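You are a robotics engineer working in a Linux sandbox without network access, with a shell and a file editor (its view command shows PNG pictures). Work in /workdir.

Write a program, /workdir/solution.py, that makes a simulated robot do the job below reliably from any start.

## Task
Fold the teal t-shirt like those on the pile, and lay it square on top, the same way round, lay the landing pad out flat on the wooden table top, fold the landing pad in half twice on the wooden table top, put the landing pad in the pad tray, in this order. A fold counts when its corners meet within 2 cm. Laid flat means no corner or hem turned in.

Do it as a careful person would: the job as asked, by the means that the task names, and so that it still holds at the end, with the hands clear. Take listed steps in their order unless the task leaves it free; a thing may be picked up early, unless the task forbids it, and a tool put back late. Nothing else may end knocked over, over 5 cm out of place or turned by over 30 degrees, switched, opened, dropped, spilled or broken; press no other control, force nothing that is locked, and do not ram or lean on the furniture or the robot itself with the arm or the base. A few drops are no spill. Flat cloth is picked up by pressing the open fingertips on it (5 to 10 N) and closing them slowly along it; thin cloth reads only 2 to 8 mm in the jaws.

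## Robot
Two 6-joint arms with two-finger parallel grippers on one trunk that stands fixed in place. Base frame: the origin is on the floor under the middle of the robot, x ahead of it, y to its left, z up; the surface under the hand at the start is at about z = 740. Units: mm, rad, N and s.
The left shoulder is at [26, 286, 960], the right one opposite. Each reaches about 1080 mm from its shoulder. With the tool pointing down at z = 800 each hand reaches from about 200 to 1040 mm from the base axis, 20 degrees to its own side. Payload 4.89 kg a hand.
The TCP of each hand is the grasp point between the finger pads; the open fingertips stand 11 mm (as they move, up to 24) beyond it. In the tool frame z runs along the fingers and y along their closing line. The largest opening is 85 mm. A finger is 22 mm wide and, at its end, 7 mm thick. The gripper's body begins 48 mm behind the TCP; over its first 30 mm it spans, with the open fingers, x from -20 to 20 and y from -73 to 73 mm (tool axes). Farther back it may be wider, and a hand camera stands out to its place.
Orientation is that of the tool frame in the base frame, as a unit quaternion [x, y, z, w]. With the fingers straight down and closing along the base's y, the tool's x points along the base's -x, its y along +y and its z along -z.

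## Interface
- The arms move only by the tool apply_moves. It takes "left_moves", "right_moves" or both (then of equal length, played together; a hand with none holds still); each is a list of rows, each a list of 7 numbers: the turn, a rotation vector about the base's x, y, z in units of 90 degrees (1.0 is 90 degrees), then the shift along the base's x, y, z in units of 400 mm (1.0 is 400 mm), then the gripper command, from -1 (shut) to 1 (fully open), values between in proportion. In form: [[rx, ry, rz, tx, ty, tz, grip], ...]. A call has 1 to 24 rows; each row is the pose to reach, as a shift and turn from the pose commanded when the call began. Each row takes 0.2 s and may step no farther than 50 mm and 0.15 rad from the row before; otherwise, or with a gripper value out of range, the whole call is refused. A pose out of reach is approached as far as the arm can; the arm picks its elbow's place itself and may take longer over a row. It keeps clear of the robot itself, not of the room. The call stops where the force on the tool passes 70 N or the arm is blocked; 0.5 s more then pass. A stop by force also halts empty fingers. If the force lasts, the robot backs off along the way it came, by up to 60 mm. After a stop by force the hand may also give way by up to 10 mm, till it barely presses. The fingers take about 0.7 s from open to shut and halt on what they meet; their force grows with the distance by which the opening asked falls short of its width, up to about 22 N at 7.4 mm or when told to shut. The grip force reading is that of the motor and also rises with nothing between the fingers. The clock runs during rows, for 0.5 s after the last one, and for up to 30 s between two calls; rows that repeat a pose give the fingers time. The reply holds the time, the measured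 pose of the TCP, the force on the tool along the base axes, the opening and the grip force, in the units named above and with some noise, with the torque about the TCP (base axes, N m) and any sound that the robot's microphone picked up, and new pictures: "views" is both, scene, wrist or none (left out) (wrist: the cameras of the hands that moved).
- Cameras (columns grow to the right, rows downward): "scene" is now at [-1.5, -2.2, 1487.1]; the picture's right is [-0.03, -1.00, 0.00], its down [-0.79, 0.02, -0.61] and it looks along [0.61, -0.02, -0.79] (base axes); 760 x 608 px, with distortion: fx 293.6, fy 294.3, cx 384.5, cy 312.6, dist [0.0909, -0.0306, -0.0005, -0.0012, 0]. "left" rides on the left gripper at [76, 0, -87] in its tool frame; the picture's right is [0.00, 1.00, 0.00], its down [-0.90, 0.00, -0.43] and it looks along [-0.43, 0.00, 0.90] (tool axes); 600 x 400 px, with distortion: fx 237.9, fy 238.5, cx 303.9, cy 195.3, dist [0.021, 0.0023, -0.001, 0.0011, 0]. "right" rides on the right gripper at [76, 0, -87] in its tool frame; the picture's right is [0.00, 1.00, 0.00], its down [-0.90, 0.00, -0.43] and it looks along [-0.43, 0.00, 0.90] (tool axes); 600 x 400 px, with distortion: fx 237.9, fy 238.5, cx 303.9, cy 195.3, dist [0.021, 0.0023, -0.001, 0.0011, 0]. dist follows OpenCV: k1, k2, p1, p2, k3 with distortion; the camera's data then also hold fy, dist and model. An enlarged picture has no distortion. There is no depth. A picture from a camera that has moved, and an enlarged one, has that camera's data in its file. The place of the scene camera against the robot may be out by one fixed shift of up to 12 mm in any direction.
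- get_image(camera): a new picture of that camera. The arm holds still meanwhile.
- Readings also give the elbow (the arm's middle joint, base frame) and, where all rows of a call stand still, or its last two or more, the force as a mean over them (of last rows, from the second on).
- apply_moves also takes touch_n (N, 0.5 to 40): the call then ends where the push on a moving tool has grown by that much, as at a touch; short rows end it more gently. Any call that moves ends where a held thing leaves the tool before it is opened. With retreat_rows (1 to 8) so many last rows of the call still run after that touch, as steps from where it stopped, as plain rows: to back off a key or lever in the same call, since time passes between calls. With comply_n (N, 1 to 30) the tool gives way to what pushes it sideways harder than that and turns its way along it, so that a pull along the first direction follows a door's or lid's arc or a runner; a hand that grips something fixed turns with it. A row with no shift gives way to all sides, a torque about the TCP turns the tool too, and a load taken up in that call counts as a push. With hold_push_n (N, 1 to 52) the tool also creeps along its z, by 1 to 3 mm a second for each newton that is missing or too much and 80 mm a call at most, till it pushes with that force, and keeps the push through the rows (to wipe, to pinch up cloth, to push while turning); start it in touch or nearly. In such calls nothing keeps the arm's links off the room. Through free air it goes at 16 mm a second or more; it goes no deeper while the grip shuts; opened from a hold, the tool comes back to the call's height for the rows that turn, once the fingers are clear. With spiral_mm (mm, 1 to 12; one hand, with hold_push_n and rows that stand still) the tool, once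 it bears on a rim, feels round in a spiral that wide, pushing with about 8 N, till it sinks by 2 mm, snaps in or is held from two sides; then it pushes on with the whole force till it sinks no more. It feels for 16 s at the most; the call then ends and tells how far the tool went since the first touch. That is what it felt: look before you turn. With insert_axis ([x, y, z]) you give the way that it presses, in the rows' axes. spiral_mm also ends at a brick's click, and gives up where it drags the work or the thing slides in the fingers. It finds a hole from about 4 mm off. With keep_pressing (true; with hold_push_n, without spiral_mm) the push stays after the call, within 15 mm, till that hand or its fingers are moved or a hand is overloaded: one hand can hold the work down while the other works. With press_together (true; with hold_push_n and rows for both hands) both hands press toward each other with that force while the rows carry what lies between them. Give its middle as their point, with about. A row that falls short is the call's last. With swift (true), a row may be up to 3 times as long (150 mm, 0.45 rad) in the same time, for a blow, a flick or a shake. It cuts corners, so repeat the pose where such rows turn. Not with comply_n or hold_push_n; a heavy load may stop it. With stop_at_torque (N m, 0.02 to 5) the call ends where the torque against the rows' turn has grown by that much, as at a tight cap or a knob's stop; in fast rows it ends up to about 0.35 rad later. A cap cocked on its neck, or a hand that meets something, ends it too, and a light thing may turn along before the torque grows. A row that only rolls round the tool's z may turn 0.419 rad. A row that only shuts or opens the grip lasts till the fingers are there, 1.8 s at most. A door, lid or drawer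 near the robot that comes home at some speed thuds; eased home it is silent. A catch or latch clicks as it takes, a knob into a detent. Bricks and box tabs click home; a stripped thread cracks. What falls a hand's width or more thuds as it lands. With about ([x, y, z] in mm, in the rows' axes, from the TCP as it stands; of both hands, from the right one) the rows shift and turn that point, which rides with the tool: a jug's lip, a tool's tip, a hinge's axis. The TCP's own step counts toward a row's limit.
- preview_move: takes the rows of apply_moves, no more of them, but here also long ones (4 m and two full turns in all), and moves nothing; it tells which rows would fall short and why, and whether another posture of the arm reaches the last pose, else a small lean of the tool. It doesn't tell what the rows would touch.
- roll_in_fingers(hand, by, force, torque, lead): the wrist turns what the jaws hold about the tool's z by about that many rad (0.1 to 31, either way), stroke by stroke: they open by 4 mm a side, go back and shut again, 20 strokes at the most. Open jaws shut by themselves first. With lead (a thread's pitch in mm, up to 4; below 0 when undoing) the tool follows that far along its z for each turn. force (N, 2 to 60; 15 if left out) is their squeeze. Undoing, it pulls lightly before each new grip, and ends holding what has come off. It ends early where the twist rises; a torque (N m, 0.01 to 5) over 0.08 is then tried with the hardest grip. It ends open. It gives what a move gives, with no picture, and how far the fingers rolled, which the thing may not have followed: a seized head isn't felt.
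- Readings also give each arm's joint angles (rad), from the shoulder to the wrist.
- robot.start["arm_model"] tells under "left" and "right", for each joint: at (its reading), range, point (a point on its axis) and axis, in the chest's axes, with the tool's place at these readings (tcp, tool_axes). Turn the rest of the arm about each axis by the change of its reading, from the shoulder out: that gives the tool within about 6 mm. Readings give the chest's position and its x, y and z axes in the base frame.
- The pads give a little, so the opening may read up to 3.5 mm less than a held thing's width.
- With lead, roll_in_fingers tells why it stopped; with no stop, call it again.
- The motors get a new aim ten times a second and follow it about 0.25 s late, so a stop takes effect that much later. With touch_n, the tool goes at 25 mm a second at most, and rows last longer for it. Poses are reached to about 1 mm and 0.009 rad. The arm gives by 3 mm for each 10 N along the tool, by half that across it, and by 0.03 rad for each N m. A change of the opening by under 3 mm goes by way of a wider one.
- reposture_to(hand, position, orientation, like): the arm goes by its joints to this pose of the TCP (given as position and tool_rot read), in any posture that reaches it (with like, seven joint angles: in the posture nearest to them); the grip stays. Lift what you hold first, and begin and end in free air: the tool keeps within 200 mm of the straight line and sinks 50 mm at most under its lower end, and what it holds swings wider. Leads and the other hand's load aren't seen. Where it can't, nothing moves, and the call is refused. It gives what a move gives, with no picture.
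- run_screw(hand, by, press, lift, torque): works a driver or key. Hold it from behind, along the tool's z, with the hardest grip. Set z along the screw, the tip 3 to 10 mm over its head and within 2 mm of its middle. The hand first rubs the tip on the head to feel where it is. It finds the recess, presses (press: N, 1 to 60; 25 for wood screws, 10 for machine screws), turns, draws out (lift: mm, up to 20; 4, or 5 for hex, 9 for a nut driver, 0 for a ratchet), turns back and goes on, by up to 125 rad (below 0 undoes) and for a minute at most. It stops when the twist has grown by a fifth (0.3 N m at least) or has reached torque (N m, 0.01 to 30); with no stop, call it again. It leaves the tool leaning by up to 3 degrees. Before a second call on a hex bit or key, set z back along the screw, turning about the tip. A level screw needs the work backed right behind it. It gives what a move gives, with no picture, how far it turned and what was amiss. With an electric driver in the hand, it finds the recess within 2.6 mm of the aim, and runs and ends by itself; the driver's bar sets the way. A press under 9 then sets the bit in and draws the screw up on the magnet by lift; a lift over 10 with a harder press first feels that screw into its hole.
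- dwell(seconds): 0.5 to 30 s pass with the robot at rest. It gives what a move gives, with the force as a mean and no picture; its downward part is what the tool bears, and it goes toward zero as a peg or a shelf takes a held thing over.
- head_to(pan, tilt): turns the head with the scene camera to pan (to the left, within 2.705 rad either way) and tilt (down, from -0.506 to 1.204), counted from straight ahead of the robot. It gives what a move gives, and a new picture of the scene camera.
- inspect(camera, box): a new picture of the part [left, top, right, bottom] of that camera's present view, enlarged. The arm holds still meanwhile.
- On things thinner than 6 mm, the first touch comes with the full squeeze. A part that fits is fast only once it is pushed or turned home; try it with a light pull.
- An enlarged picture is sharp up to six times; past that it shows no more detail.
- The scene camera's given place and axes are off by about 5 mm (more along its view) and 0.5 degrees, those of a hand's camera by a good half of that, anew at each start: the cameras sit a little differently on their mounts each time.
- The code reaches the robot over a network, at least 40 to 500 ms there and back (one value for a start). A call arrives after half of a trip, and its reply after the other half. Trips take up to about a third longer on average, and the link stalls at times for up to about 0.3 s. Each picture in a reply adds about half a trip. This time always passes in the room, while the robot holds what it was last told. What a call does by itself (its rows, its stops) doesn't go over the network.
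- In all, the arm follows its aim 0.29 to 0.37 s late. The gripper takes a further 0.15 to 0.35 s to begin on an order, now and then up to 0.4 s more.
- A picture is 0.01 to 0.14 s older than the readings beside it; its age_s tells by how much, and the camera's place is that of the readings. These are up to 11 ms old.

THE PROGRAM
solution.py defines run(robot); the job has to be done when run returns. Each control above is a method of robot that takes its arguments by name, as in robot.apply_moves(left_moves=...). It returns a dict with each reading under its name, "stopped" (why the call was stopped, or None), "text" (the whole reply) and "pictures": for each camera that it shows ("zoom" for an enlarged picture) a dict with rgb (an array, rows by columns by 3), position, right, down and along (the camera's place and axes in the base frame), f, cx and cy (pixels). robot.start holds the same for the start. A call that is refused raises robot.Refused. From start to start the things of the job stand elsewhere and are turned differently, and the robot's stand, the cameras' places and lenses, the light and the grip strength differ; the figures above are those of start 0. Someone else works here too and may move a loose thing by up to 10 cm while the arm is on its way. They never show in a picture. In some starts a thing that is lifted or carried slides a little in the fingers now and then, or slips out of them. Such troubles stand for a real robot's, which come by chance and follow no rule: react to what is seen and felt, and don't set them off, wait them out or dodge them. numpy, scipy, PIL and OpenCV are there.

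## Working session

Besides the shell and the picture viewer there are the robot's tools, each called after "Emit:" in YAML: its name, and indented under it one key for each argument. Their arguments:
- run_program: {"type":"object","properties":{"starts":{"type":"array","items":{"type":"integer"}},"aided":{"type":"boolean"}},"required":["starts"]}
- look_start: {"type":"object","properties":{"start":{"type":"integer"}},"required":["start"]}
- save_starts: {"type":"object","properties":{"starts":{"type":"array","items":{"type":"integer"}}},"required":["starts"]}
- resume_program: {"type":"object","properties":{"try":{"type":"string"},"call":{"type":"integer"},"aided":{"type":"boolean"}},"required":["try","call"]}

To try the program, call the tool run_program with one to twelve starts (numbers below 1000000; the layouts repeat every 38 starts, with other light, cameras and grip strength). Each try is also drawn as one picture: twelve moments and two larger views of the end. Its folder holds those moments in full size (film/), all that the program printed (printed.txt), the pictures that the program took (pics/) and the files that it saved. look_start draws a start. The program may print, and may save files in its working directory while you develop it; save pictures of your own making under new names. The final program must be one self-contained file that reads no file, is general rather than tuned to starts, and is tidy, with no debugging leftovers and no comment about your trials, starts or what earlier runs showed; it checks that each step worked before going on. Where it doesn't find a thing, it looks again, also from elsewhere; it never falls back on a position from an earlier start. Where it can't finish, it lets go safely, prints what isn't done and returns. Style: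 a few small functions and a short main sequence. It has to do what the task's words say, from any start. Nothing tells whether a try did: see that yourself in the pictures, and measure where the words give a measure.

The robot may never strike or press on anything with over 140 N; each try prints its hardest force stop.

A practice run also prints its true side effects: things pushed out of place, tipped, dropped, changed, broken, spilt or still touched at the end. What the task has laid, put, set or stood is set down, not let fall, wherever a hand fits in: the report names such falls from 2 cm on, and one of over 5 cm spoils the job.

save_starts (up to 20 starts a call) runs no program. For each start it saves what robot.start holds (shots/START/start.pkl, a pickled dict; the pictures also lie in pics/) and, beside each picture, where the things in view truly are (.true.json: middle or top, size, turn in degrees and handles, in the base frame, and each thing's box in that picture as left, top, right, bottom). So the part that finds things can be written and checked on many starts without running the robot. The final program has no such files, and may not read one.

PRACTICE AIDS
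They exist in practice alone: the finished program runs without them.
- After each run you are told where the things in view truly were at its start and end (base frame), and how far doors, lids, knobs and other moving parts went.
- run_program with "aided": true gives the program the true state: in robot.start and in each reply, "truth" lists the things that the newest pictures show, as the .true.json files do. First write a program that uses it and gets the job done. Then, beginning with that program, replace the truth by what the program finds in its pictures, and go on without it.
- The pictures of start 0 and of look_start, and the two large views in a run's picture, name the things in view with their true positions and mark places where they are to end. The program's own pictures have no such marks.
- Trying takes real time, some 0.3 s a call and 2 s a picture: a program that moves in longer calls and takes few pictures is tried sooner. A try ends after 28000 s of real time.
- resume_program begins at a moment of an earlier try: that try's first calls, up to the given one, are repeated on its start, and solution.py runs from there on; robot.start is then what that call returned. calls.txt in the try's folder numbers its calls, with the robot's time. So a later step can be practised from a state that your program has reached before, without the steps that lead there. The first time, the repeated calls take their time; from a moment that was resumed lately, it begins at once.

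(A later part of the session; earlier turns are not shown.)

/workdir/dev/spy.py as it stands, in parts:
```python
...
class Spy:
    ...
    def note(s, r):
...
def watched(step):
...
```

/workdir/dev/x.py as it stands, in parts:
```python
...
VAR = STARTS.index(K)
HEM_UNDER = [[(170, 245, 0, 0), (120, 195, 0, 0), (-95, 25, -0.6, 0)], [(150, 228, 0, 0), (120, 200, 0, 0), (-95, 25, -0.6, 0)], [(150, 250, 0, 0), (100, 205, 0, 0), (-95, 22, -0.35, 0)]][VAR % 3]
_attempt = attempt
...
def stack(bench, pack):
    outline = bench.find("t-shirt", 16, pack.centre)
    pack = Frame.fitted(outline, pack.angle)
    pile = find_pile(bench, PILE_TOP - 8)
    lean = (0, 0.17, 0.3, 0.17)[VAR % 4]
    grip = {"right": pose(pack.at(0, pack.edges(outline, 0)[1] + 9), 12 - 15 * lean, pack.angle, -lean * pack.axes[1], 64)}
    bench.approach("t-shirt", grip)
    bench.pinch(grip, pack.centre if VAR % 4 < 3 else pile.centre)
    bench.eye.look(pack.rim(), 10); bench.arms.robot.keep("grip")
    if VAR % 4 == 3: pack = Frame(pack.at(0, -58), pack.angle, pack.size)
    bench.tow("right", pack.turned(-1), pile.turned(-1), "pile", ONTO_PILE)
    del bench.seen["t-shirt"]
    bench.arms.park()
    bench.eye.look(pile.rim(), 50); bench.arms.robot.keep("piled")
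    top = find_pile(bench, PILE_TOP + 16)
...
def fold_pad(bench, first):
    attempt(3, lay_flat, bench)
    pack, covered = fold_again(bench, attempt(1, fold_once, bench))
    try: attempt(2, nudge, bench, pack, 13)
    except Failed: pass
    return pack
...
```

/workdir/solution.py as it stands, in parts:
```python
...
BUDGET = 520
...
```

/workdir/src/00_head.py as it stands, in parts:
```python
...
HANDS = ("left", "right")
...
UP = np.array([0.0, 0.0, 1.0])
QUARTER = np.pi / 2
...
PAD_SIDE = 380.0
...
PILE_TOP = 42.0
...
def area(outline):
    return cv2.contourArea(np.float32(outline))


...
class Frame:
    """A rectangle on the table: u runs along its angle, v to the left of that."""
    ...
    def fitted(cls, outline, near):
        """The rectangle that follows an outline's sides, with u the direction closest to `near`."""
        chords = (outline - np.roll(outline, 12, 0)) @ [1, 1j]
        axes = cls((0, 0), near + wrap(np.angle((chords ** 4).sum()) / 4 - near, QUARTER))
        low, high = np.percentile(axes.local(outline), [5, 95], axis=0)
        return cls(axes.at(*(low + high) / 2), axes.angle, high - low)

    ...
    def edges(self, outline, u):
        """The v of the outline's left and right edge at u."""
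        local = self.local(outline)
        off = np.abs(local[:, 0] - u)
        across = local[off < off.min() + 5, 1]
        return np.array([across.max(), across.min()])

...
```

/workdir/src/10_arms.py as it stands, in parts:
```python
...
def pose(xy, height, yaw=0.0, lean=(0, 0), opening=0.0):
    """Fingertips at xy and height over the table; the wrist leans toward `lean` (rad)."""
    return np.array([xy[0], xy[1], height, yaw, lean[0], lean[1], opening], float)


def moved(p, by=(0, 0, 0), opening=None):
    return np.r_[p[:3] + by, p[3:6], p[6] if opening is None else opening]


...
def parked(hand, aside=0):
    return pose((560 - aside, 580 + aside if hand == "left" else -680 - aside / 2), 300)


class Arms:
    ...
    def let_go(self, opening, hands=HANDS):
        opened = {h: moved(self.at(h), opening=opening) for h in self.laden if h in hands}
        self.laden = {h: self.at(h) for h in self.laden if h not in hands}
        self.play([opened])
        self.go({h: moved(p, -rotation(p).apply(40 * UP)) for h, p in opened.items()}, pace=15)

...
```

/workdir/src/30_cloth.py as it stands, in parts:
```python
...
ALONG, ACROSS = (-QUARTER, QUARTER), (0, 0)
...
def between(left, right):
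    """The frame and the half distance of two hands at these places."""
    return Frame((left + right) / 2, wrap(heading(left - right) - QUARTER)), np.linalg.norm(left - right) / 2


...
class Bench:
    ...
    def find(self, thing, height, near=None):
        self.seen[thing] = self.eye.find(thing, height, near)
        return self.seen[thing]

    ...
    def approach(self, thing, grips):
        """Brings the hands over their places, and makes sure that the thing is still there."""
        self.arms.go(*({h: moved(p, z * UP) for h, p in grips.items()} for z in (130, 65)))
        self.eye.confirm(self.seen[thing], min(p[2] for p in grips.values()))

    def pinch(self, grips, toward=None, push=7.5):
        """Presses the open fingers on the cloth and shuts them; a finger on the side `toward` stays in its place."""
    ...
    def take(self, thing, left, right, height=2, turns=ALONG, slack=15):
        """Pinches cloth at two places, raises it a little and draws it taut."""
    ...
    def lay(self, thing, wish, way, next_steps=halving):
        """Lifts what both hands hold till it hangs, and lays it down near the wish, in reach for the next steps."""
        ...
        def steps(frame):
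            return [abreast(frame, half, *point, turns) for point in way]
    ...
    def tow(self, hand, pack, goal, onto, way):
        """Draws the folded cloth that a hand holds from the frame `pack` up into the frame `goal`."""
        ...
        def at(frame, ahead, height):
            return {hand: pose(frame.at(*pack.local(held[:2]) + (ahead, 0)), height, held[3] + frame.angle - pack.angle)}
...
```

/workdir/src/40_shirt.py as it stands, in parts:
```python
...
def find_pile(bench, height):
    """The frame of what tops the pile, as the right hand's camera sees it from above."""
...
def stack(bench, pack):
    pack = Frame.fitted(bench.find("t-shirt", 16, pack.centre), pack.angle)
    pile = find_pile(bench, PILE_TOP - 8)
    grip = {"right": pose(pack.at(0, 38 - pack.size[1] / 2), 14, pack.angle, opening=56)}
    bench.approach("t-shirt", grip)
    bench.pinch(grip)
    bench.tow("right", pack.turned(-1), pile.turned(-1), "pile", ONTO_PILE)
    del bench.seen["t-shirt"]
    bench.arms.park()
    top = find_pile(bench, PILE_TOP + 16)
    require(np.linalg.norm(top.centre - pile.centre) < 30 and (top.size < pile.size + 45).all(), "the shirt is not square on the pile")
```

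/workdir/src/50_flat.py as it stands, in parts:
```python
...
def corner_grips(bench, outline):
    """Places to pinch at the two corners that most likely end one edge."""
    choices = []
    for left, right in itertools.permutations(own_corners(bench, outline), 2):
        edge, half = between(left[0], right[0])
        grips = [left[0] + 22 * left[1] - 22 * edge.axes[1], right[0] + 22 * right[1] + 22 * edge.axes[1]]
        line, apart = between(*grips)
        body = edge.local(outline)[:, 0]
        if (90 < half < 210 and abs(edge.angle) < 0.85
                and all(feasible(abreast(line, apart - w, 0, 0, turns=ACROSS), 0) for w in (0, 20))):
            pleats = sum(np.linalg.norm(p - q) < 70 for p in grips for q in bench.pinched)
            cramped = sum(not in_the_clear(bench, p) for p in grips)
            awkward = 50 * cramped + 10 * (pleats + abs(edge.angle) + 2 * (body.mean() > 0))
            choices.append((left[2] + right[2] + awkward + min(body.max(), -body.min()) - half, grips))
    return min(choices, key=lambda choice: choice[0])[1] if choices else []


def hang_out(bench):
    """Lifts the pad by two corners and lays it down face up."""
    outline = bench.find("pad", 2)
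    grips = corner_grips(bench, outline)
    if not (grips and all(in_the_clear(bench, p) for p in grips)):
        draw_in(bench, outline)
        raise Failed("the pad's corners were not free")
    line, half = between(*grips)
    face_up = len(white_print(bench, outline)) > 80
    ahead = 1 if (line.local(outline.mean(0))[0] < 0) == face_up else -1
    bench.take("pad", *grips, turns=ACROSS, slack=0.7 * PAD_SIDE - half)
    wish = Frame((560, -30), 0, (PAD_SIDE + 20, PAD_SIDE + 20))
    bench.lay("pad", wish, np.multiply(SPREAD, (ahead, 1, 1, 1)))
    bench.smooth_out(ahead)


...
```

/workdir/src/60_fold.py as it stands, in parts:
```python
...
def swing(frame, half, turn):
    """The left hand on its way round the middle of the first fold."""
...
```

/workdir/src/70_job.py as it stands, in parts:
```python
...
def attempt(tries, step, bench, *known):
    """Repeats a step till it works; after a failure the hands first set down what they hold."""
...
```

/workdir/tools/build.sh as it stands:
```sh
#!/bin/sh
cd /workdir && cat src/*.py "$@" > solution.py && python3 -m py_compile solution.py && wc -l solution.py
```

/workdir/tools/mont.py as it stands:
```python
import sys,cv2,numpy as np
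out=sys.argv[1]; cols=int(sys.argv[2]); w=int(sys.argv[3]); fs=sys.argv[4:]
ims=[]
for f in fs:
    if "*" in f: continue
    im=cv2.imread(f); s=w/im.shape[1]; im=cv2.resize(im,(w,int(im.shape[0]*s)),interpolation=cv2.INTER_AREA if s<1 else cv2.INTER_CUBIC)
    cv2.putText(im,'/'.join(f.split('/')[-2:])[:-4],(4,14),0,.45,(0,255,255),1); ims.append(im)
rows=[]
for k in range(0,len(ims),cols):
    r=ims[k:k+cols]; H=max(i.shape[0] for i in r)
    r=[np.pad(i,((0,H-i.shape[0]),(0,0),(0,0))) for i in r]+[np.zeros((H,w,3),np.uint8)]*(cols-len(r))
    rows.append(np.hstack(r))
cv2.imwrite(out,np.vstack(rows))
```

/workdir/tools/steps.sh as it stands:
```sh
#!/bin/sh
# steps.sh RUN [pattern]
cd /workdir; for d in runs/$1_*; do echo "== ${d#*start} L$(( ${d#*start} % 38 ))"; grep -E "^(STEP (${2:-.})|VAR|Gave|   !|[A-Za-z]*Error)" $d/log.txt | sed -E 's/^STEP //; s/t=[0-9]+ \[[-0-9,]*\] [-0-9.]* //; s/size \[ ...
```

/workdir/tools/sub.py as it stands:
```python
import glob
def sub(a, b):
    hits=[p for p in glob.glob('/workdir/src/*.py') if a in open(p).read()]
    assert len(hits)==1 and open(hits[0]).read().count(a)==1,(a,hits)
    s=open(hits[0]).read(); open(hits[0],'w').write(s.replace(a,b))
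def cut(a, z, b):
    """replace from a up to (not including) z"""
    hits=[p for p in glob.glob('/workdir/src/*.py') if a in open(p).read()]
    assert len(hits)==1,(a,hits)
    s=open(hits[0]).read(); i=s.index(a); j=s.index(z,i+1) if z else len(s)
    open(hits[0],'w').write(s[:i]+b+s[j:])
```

View /workdir/my/m.png

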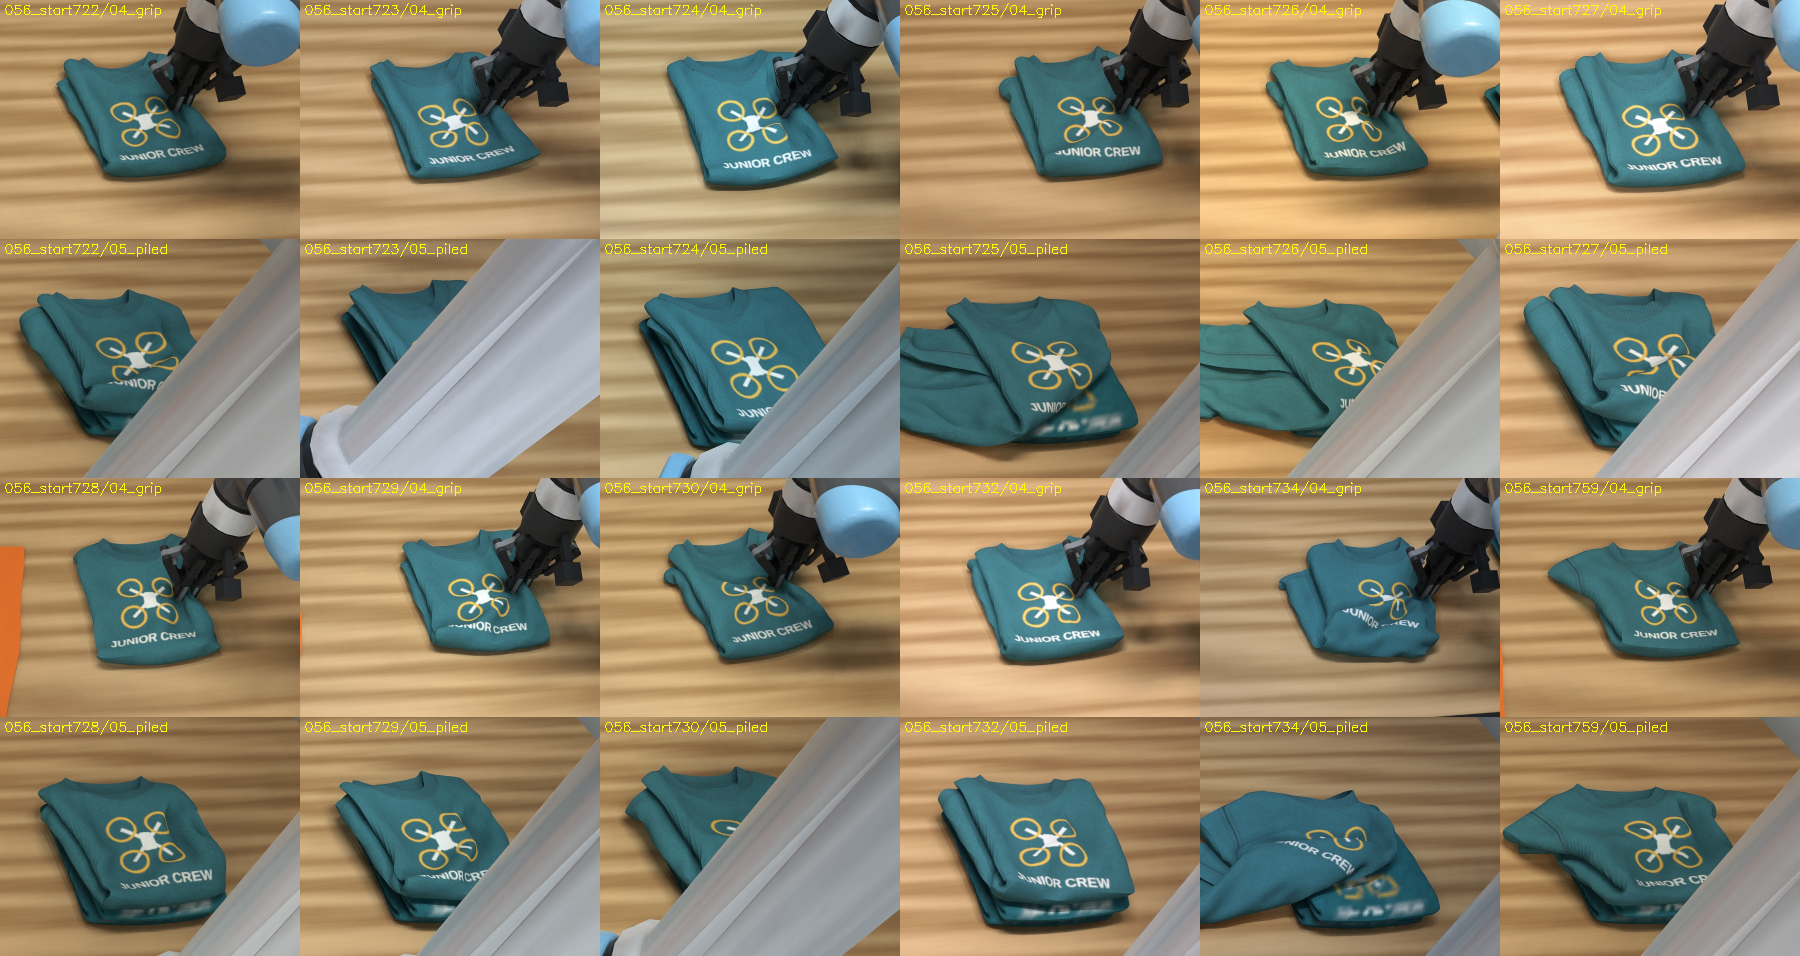

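```bash
cd /workdir; for d in runs/055_* runs/056_*; do echo -n "${d#runs/} "; grep -A12 "BEGIN fold_across" $d/log.txt | grep -A4 hold | grep '#' | sed -n '1p;3p' | sed -E 's/.* l /l /; s/ F\S+//g' | tr '\n' ' ' | sed -E 's/(.*) l \S+( .*) r \S+/\1 |\2/'; grep "STEP fold_across" $d/log.txt | sed -E 's/.*corners (\S+) .*/\1/'; done;  tools/steps.sh 056 'hang_out|lay_flat|fold_once|fold_again|nudge|put_in' | sed -E 's/ open [0-9.]*//; s/size \S+ //; s/^hang_out.*FAIL/h:/; /^hang_out/d; s/ diag.* top/ top/; s/ FAIL the pad does not lie flat/ FAIL/; s/VAR hem . grip.pluck/P/; s/stopped in row//; s/: the force on the tool passed its limit at//' | tr '\n' ' ' | sed "s/== /\n/g; s/fold_once //g; s/fold_again up/T/g; s/put_in_tray up/TRAY/g; s/lay_flat sides//g; s/the pad's corners were not free/in/g; s/ top [0-9][0-9] / /g"
```

```text
055_start722 l [662,-280,770] o6.8 g20 r [585,-384,768] o5.8 g15 | o6.8 g20 o5.1 g26 [[66,28],[69,-29],[40,2],[37,-51]]
055_start723 l [512,-197,770] o6.6 g25 r [430,-303,768] o4.8 g42 | o6.4 g25 o4.8 g42 [[97,49],[84,-40],[53,6],[41,-65]]
055_start724 l [572,-165,769] o7.6 g13 r [485,-269,768] o7.0 g11 | o7.1 g12 o6.4 g9 [[97,36],[95,-48],[42,3],[44,-63]]
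055_start725 l [664,-132,769] o6.4 g27 r [582,-234,768] o4.7 g45 | o6.1 g26 o4.7 g44 [[89,64],[61,-49],[64,-20],[52,-67]]
055_start726 l [671,-286,770] o7.2 g11 r [588,-391,768] o7.1 g16 | o6.5 g10 o6.8 g14 [[95,65],[74,-39],[50,14],[82,-34]]
055_start727 l [630,-241,770] o6.4 g19 r [543,-344,767] o4.5 g41 | o6.4 g18 o4.5 g41 [[105,77],[72,-51],[58,-5],[57,-62]]
055_start728 l [620,-89,770] o7.0 g22 r [529,-194,768] o4.7 g36 | o6.9 g21 o4.4 g36 [[88,45],[85,-49],[56,2],[45,-60]]
055_start729 l [614,-181,770] o6.7 g19 r [532,-286,768] o4.8 g31 | o6.5 g18 o4.8 g31 [[95,45],[88,-28],[50,13],[46,-65]]
055_start730 l [570,-233,770] o6.8 g19 r [488,-338,767] o4.7 g33 | o6.4 g17 o4.7 g34 [[101,77],[81,-42],[46,0],[55,-60]]
055_start732 l [659,-79,769] o6.8 g14 r [580,-184,768] o6.0 g12 | o6.3 g13 o5.2 g24 [[79,47],[90,-54],[68,14],[67,-51]]
055_start734 l [717,-182,769] o6.4 g23 r [635,-286,768] o4.6 g41 | o5.4 g40 o4.6 g41 [[97,64],[89,-46],[60,8],[39,-61]]
055_start737 l [562,-179,769] o6.7 g18 r [484,-283,768] o6.8 g17 | o5.9 g19 o6.5 g16 [[91,36],[74,-74],[41,-26],[84,-36]]
056_start722 l [663,-276,770] o6.9 g16 r [582,-383,768] o7.4 g10 | o6.4 g15 o6.7 g7 [[80,46],[74,-48],[40,9],[35,-63]]
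056_start723 l [519,-201,770] o5.9 g21 r [432,-306,768] o5.2 g26 | o5.2 g43 o5.2 g25 [[95,32],[74,-33],[48,-4],[41,-59]]
056_start724 l [574,-166,769] o7.5 g18 r [485,-270,768] o6.1 g16 | o6.7 g17 o6.1 g15 [[90,38],[91,-29],[57,38],[48,-59]]
056_start725 l [664,-132,769] o6.9 g29 r [583,-235,768] o4.6 g45 | o6.3 g29 o4.6 g45 [[96,43],[85,-42],[50,11],[31,-60]]
056_start726 l [664,-284,770] o6.9 g9 r [583,-387,768] o7.2 g10 | o4.6 g24 o6.7 g10 [[82,35],[73,-38],[53,-16],[35,-56]]
056_start727 l [626,-237,769] o6.0 g33 r [541,-341,768] o4.7 g41 | o5.7 g31 o4.1 g41 [[103,70],[72,-52],[44,11],[39,-71]]
056_start728 l [611,-82,770] o6.7 g22 r [524,-189,767] o5.2 g36 | o6.0 g20 o5.2 g35 [[87,18],[73,-43],[52,-3],[69,-54]]
056_start729 l [614,-182,769] o7.4 g16 r [530,-281,768] o6.2 g12 | o6.8 g15 o4.8 g30 [[92,28],[72,-41],[56,-10],[37,-55]]
056_start730 l [569,-233,769] o7.4 g14 r [488,-338,768] o4.7 g34 | o7.4 g13 o4.7 g34 [[94,49],[66,-37],[63,7],[39,-66]]
056_start732 l [660,-82,770] o8.1 g12 r [583,-184,768] o6.9 g18 | o7.2 g10 o6.6 g18 [[99,58],[71,-40],[35,-13],[52,-71]]
056_start734 l [726,-189,769] o5.8 g28 r [641,-292,768] o4.5 g40 | o5.8 g27 o4.5 g41 [[83,36],[64,-38],[46,1],[45,-67]]
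056_start759 l [709,-281,770] o4.4 g6 r [628,-387,768] o7.3 g8 | o4.1 g5 o6.9 g7 [[70,89],[73,-61],[70,-10],[100,54]]

722 L0 P 0  [375,379,377,378] top 4 pairs [17,4] [7,-1] max 18 T [[-12,4],[-11,1],[-29,-1]] max 29 nudge up [[-12,3],[-10,-1],[-25,-17]] max 30 TRAY [[-15,6],[4,4],[-9,-11]] max 20 
723 L1 P 1    ! call 106  7 (right hand) 70 N  [240,343,371,275] FAIL  [303,325,374,298] FAIL  [352,311,373,364] FAIL Gave up, as the pad does not lie flat. Not done: lay out and fold the landing pad, put it in the tray. 
724 L2 P 2  [376,378,377,381] top 4 pairs [19,6] [11,-1] max 20 T [[-15,4],[-13,1],[-34,1]] max 34 nudge up [[-15,3],[-11,-3],[-28,9]] max 33 TRAY [[-18,3],[-18,-2],[-14,-13]] max 20 
725 L3 P 3  [378,380,377,379] top 4 pairs [17,5] [10,-1] max 18 T [[-13,3],[-6,0],[-27,0]] max 27 nudge up [[-12,3],[-5,-1],[-11,-5]] max 16 TRAY [[-16,7],[-12,6],[-3,-19]] max 29 
726 L4 P 0  [373,382,378,378] top 4 pairs [21,3] [8,-2] max 21 T [[-11,4],[-6,2],[-29,2]] max 29 nudge up [[-11,4],[-3,1],[-12,-3]] max 13 TRAY [[-13,8],[-4,12],[-5,-2]] max 15 
727 L5 P 1  [352,367,374,334] FAIL  [374,378,373,374] top 6 pairs [15,6] [9,3] max 16 T [[-16,2],[-7,-4],[-24,-3]] max 25 nudge up [[-16,1],[-7,-3],[16,-14]] max 35 TRAY [[-17,4],[-14,2],[4,-19]] max 31 
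728 L6 P 2 h: in    ! call 96  7 (left hand) 70 N  [378,381,377,380] top 5 pairs [16,11] [11,5] max 19 T [[-13,-4],[5,-6],[-15,-5]] max 19 nudge up [[-13,-4],[-1,-5],[14,-12]] max 30 TRAY [[-8,-12],[2,-5],[20,-8]] max 28 FAIL a pinch missed the cloth    ! call 171  16 (left hand): the held thing left the tool TRAY [[-6,-12],[3,-5],[61,13]] max 71 FAIL the cloth slipped out TRAY [[-15,1],[-9,2],[53,-44]] max 82 
729 L7 P 3 h: in h: in  [376,380,376,378] top 6 pairs [15,7] [11,5] max 17 T [[-13,-4],[-5,-3],[-22,-6]] max 23 nudge up [[-13,-5],[-7,-4],[-19,10]] max 23 TRAY [[-19,2],[-16,-1],[3,-23]] max 33 
730 L8 P 0 h: in h: in  [377,381,377,378] top 6 pairs [16,4] [9,2] max 17 T [[-12,0],[-9,-2],[-29,-5]] max 30 nudge up [[-13,0],[-10,-2],[-10,-19]] max 21 TRAY [[-15,7],[-9,13],[-8,-7]] max 20 
732 L10 P 2 h: in    ! call 97  7 (left hand) 70 N  [377,381,373,379] top 6 pairs [15,7] [10,0] max 16 T [[-15,2],[-3,-1],[-26,0]] max 26 nudge up [[-15,2],[-3,-2],[1,-8]] max 31 TRAY [[-16,8],[-3,9],[-6,-6]] max 18 
734 L12 P 3 h: in  [374,376,375,378] top 5 pairs [19,2] [10,-1] max 19 T [[-12,3],[-4,-1],[-30,-4]] max 30 nudge up [[-13,3],[-4,-5],[-11,-4]] max 15 TRAY [[-16,5],[-13,-1],[-3,-15]] max 25 
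759 L37 P 1 h: in  [374,379,371,378] top 9 pairs [18,10] [13,0] max 20 T [[-15,2],[-3,-2],[-27,-1]] max 27 nudge up [[-15,2],[-4,-1],[-1,-8]] max 17 TRAY [[-17,4],[-6,10],[-7,-10]] max 20 
```

```bash
cd /workdir
python3 - <<'E'
import sys; sys.path.insert(0,'tools')
from sub import *
sub("[(170, 245, 0, 0), (120, 195, 0, 0),","[(150, 228, 0, 0), (120, 200, 0, 0),")
cut('''    pack = Frame.fitted(bench.find("t-shirt", 16, pack.centre), pack.angle)
    pile =''','''    bench.tow("right"''','''    outline = bench.find("t-shirt", 16, pack.centre)
    pack = Frame.fitted(outline, pack.angle)
    pile = find_pile(bench, PILE_TOP - 8)
    grip = {"right": pose(pack.at(0, pack.edges(outline, 0)[1] + 9), 7.5, pack.angle, -0.3 * pack.axes[1], 64)}
    bench.approach("t-shirt", grip)
    bench.pinch(grip, pack.centre)
''')
E
for d in runs/05[56]_start{723,727,737} runs/053_start{77,90}; do [ -d $d ] && grep -H -E "STEP (draw_out|hang_out)" $d/log.txt | sed -E 's/runs.//; s/.log.txt:STEP//; s/t=.*sides//' | cut -c1-120; done;  python3 tools/mont.py my/m.png 4 400 runs/056_start723/*{draw_out,lay_flat}.png runs/05[56]_start727/*draw_out.png runs/056_start727/*lay_flat.png runs/055_start737/*{draw_out,lay_flat}.png runs/053_start77/*draw_out.png
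```

```text
056_start723 draw_out  [273,367,360,334] diag [470,471] turn 0.1 top 25 open 0.79 ok
056_start723 hang_out  [240,343,371,275] diag [408,449] turn 0.0 top 31 open 0.83 ok
056_start723 hang_out  [303,325,374,298] diag [462,455] turn -0.1 top 29 open 0.95 ok
056_start723 hang_out  [352,311,373,364] diag [483,506] turn 0.2 top 21 open 0.94 ok
055_start727 draw_out  [276,351,368,323] diag [492,432] turn 0.1 top 33 open 0.79 ok
055_start727 hang_out  [367,370,346,348] diag [497,514] turn 0.1 top 16 open 0.98 ok
055_start727 hang_out  [375,376,367,374] diag [528,527] turn -0.3 top 7 open 1.00 ok
056_start727 draw_out  [251,370,367,315] diag [482,428] turn -0.0 top 22 open 0.75 ok
056_start727 hang_out  [352,367,374,334] diag [517,491] turn 0.1 top 32 open 0.91 ok
056_start727 hang_out  [374,378,373,374] diag [535,525] turn -0.0 top 6 open 1.00 ok
055_start737 draw_out  [281,369,355,325] diag [469,468] turn 0.1 top 25 open 0.83 ok
055_start737 hang_out  [294,376,373,374] diag [516,484] turn -0.1 top 46 open 0.91 ok
055_start737 hang_out  [375,372,368,374] diag [533,519] turn -0.2 top 8 open 1.00 ok
053_start77 draw_out  [288,374,352,329] diag [479,468] turn 0.1 top 22 open 0.83 ok
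053_start77 hang_out  [371,359,368,378] diag [539,504] turn 0.3 top 11 open 1.00 ok
053_start90 draw_out  [261,365,355,330] diag [472,451] turn 0.0 top 29 open 0.80 ok
053_start90 hang_out  [368,375,370,375] diag [533,519] turn 0.2 top 7 open 1.00 ok
```

View /workdir/my/m.png

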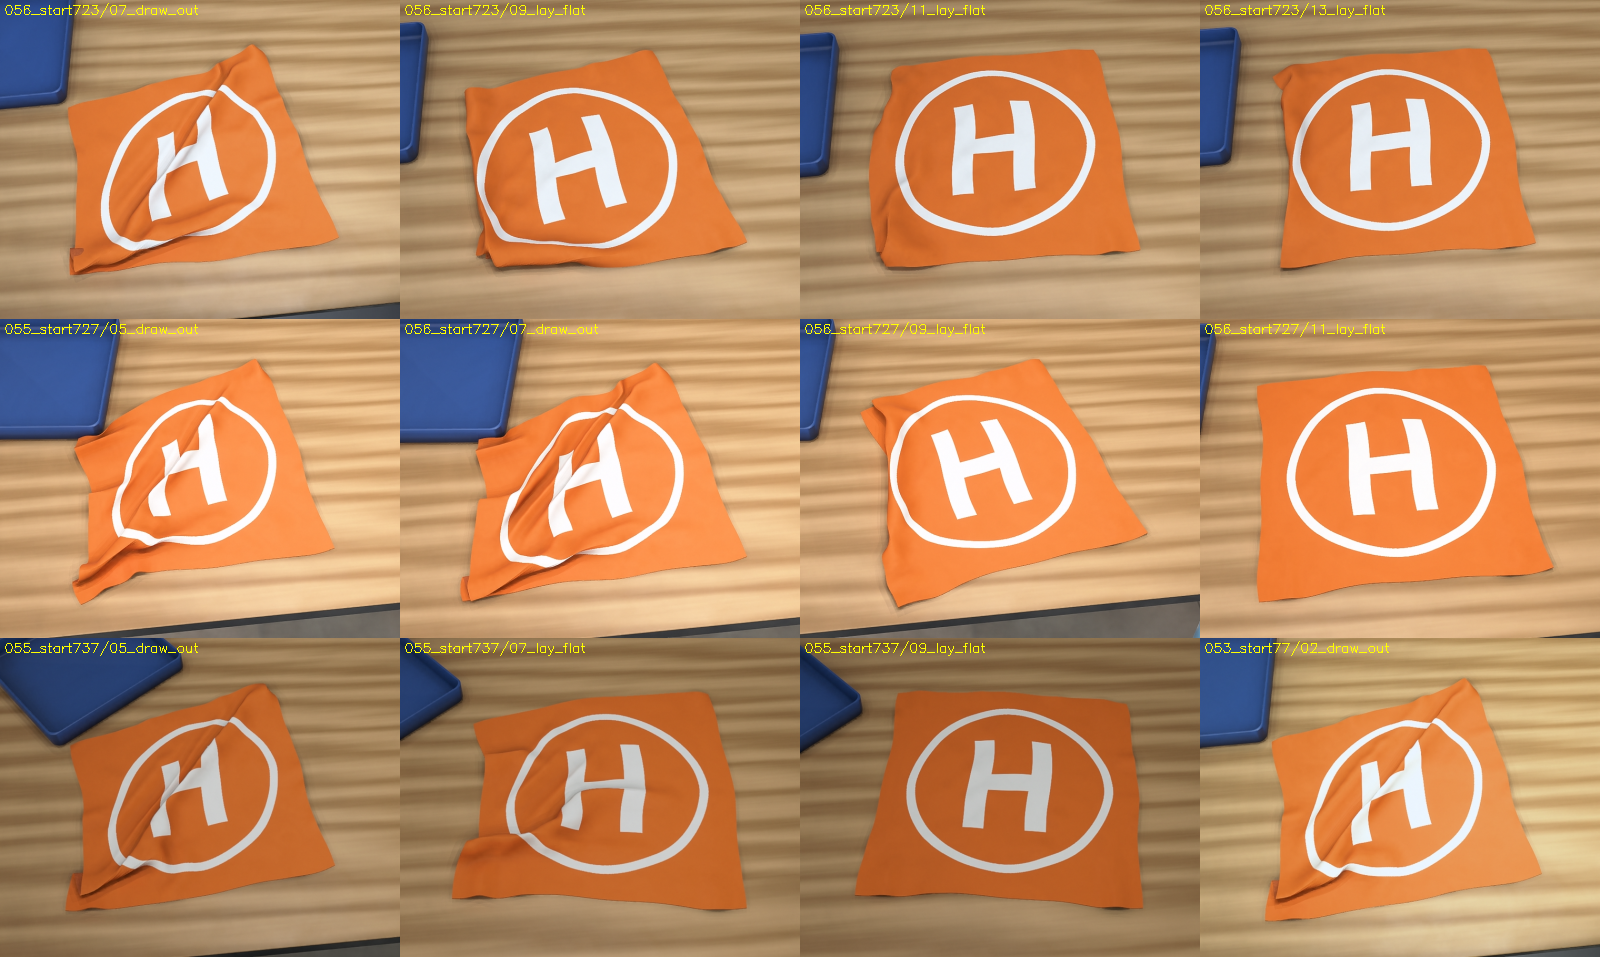

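```bash
cd /workdir; python3 - <<'E'
import sys; sys.path.insert(0,'tools')
from sub import *
sub("abs(edge.angle) < 0.85","abs(edge.angle) < (1.9 if rumpled and body.mean() < 0 else 0.85)")
sub('''    choices = []
''','''    choices, rumpled = [], area(outline) < 0.95 * PAD_SIDE ** 2
''')
sub("wish = Frame((560, -30), 0, (PAD","wish = Frame((560, -30), 1.3 * round(line.angle / QUARTER) * (ahead > 0), (PAD")
E
cat > dev/x.py <<'E'

STARTS = [76, 78, 79, 80, 102, 89, 92, 114, 116, 117, 118, 140]
VAR = STARTS.index(K); BUDGET = 300
#        inset l, r; u l, r; drift; lean hang l, r; lean end l, r
P = [(17, 17, -5, 1, 0, -0.6, 0.6, -0.6, 0.1), (17, 17, -5, 1, 0, 0, 0, -0.6, 0.3), (17, 17, -5, 1, 50, -0.6, 0.6, -0.6, -0.6), (17, 17, -5, 1, 50, -0.6, 0.6, -0.8, 0.3),
     (42, 17, -2, 1, 0, 0, 0, -0.6, -0.6), (62, 17, 0, 1, 0, 0, 0, -0.6, -0.6), (42, 8, 0, -2, 50, 0, 0, -0.6, -0.6), (62, 8, 2, -2, 50, 0, 0, -0.6, -0.6),
     (17, 17, 1, -4, 0, 0, 0, -0.6, -0.6), (17, 17, 6, 1, 0, 0, 0, -0.6, -0.6), (17, 17, -5, 1, 110, 0, 0, -0.6, -0.6), (42, 42, -2, 1, 0, 0, 0, -0.6, -0.6)][VAR]
DOUBLED = np.add(DOUBLED, np.outer((1, 1, 0.5, 0), (0, 0, 0, -P[4])))
_abreast = abreast
def leaned(frame, half, u, height, lean=0.0, v=0.0, turns=ALONG, opening=0.0):
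    part = lean / -0.6
    return {h: _abreast(frame, half, u, height, P[5 + i] + part * (P[7 + i] - P[5 + i]), v, turns, opening)[h] for i, h in enumerate(HANDS)}

def fold_once(bench):
    global abreast
    outline = bench.find("pad", 2)
    flat = Frame.fitted(outline, 0)
    left, right = flat.edges(outline, 0)
    bench.take("pad", flat.at(P[2], left - P[0]), flat.at(P[3], right + P[1]), turns=(QUARTER, QUARTER))
    abreast = leaned
    go = bench.arms.go
    def spied(*s, pace=42):
        if pace == 18: note(bench, "hang", between(*(bench.arms.at(h)[:2] for h in HANDS))[0], False)
        go(*s, pace=pace)
    bench.arms.go = spied
    laid = bench.lay("pad", Frame((560, 0), -0.5, (PAD_SIDE / 2, PAD_SIDE)), DOUBLED, lambda frame: [swing(frame, 175, turn) for turn in (1, 2, 3)])
    abreast = _abreast; bench.arms.go = go
    bench.arms.let_go(26, ["right"])
    bench.arms.go({"right": moved(bench.arms.at("right"), 100 * UP)}, {"right": parked("right")})
    return Frame(laid.at(0, (P[0] - P[1]) / 2), laid.angle, laid.size)
fold_once = watched(fold_once)
def trial(bench):
    print("VAR", P)
    pack = attempt(1, fold_pad, bench, iter([True]))
    tray = attempt(1, put_in_tray, bench, pack)
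def even_corners(*a): return 0
E
cat > tools/pad.sh <<'E'
#!/bin/sh
/workdir/tools/steps.sh $1 'hang|lay_flat|fold_once|fold_again|nudge|put_in' | sed -E 's/ open [0-9.]*//; s/size \S+ //; s/^hang_out.*FAIL/h:/; /^hang_out/d; s/^hang .*d03 (\S+) d12 (\S+) .*/H \1 \2/; s/ diag / /; s/ turn \S+ top / z/; s/ FAIL the pad does not lie flat/ FAIL/; s/^VAR //; s/, /,/g; s/stopped in row//; s/: the force on the tool passed its limit at//' | tr '\n' ' ' | sed "s/== /\n/g; s/fold_once //g; s/fold_again up/T/g; s/put_in_tray up/TRAY/g; s/lay_flat sides//g; s/the pad's corners were not free/in/g; s/ top [0-9][0-9] / /g"; echo; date
E
chmod +x tools/pad.sh; tools/build.sh dev/spy.py dev/padonly.py dev/x.py
```

```text
1078 solution.py
```

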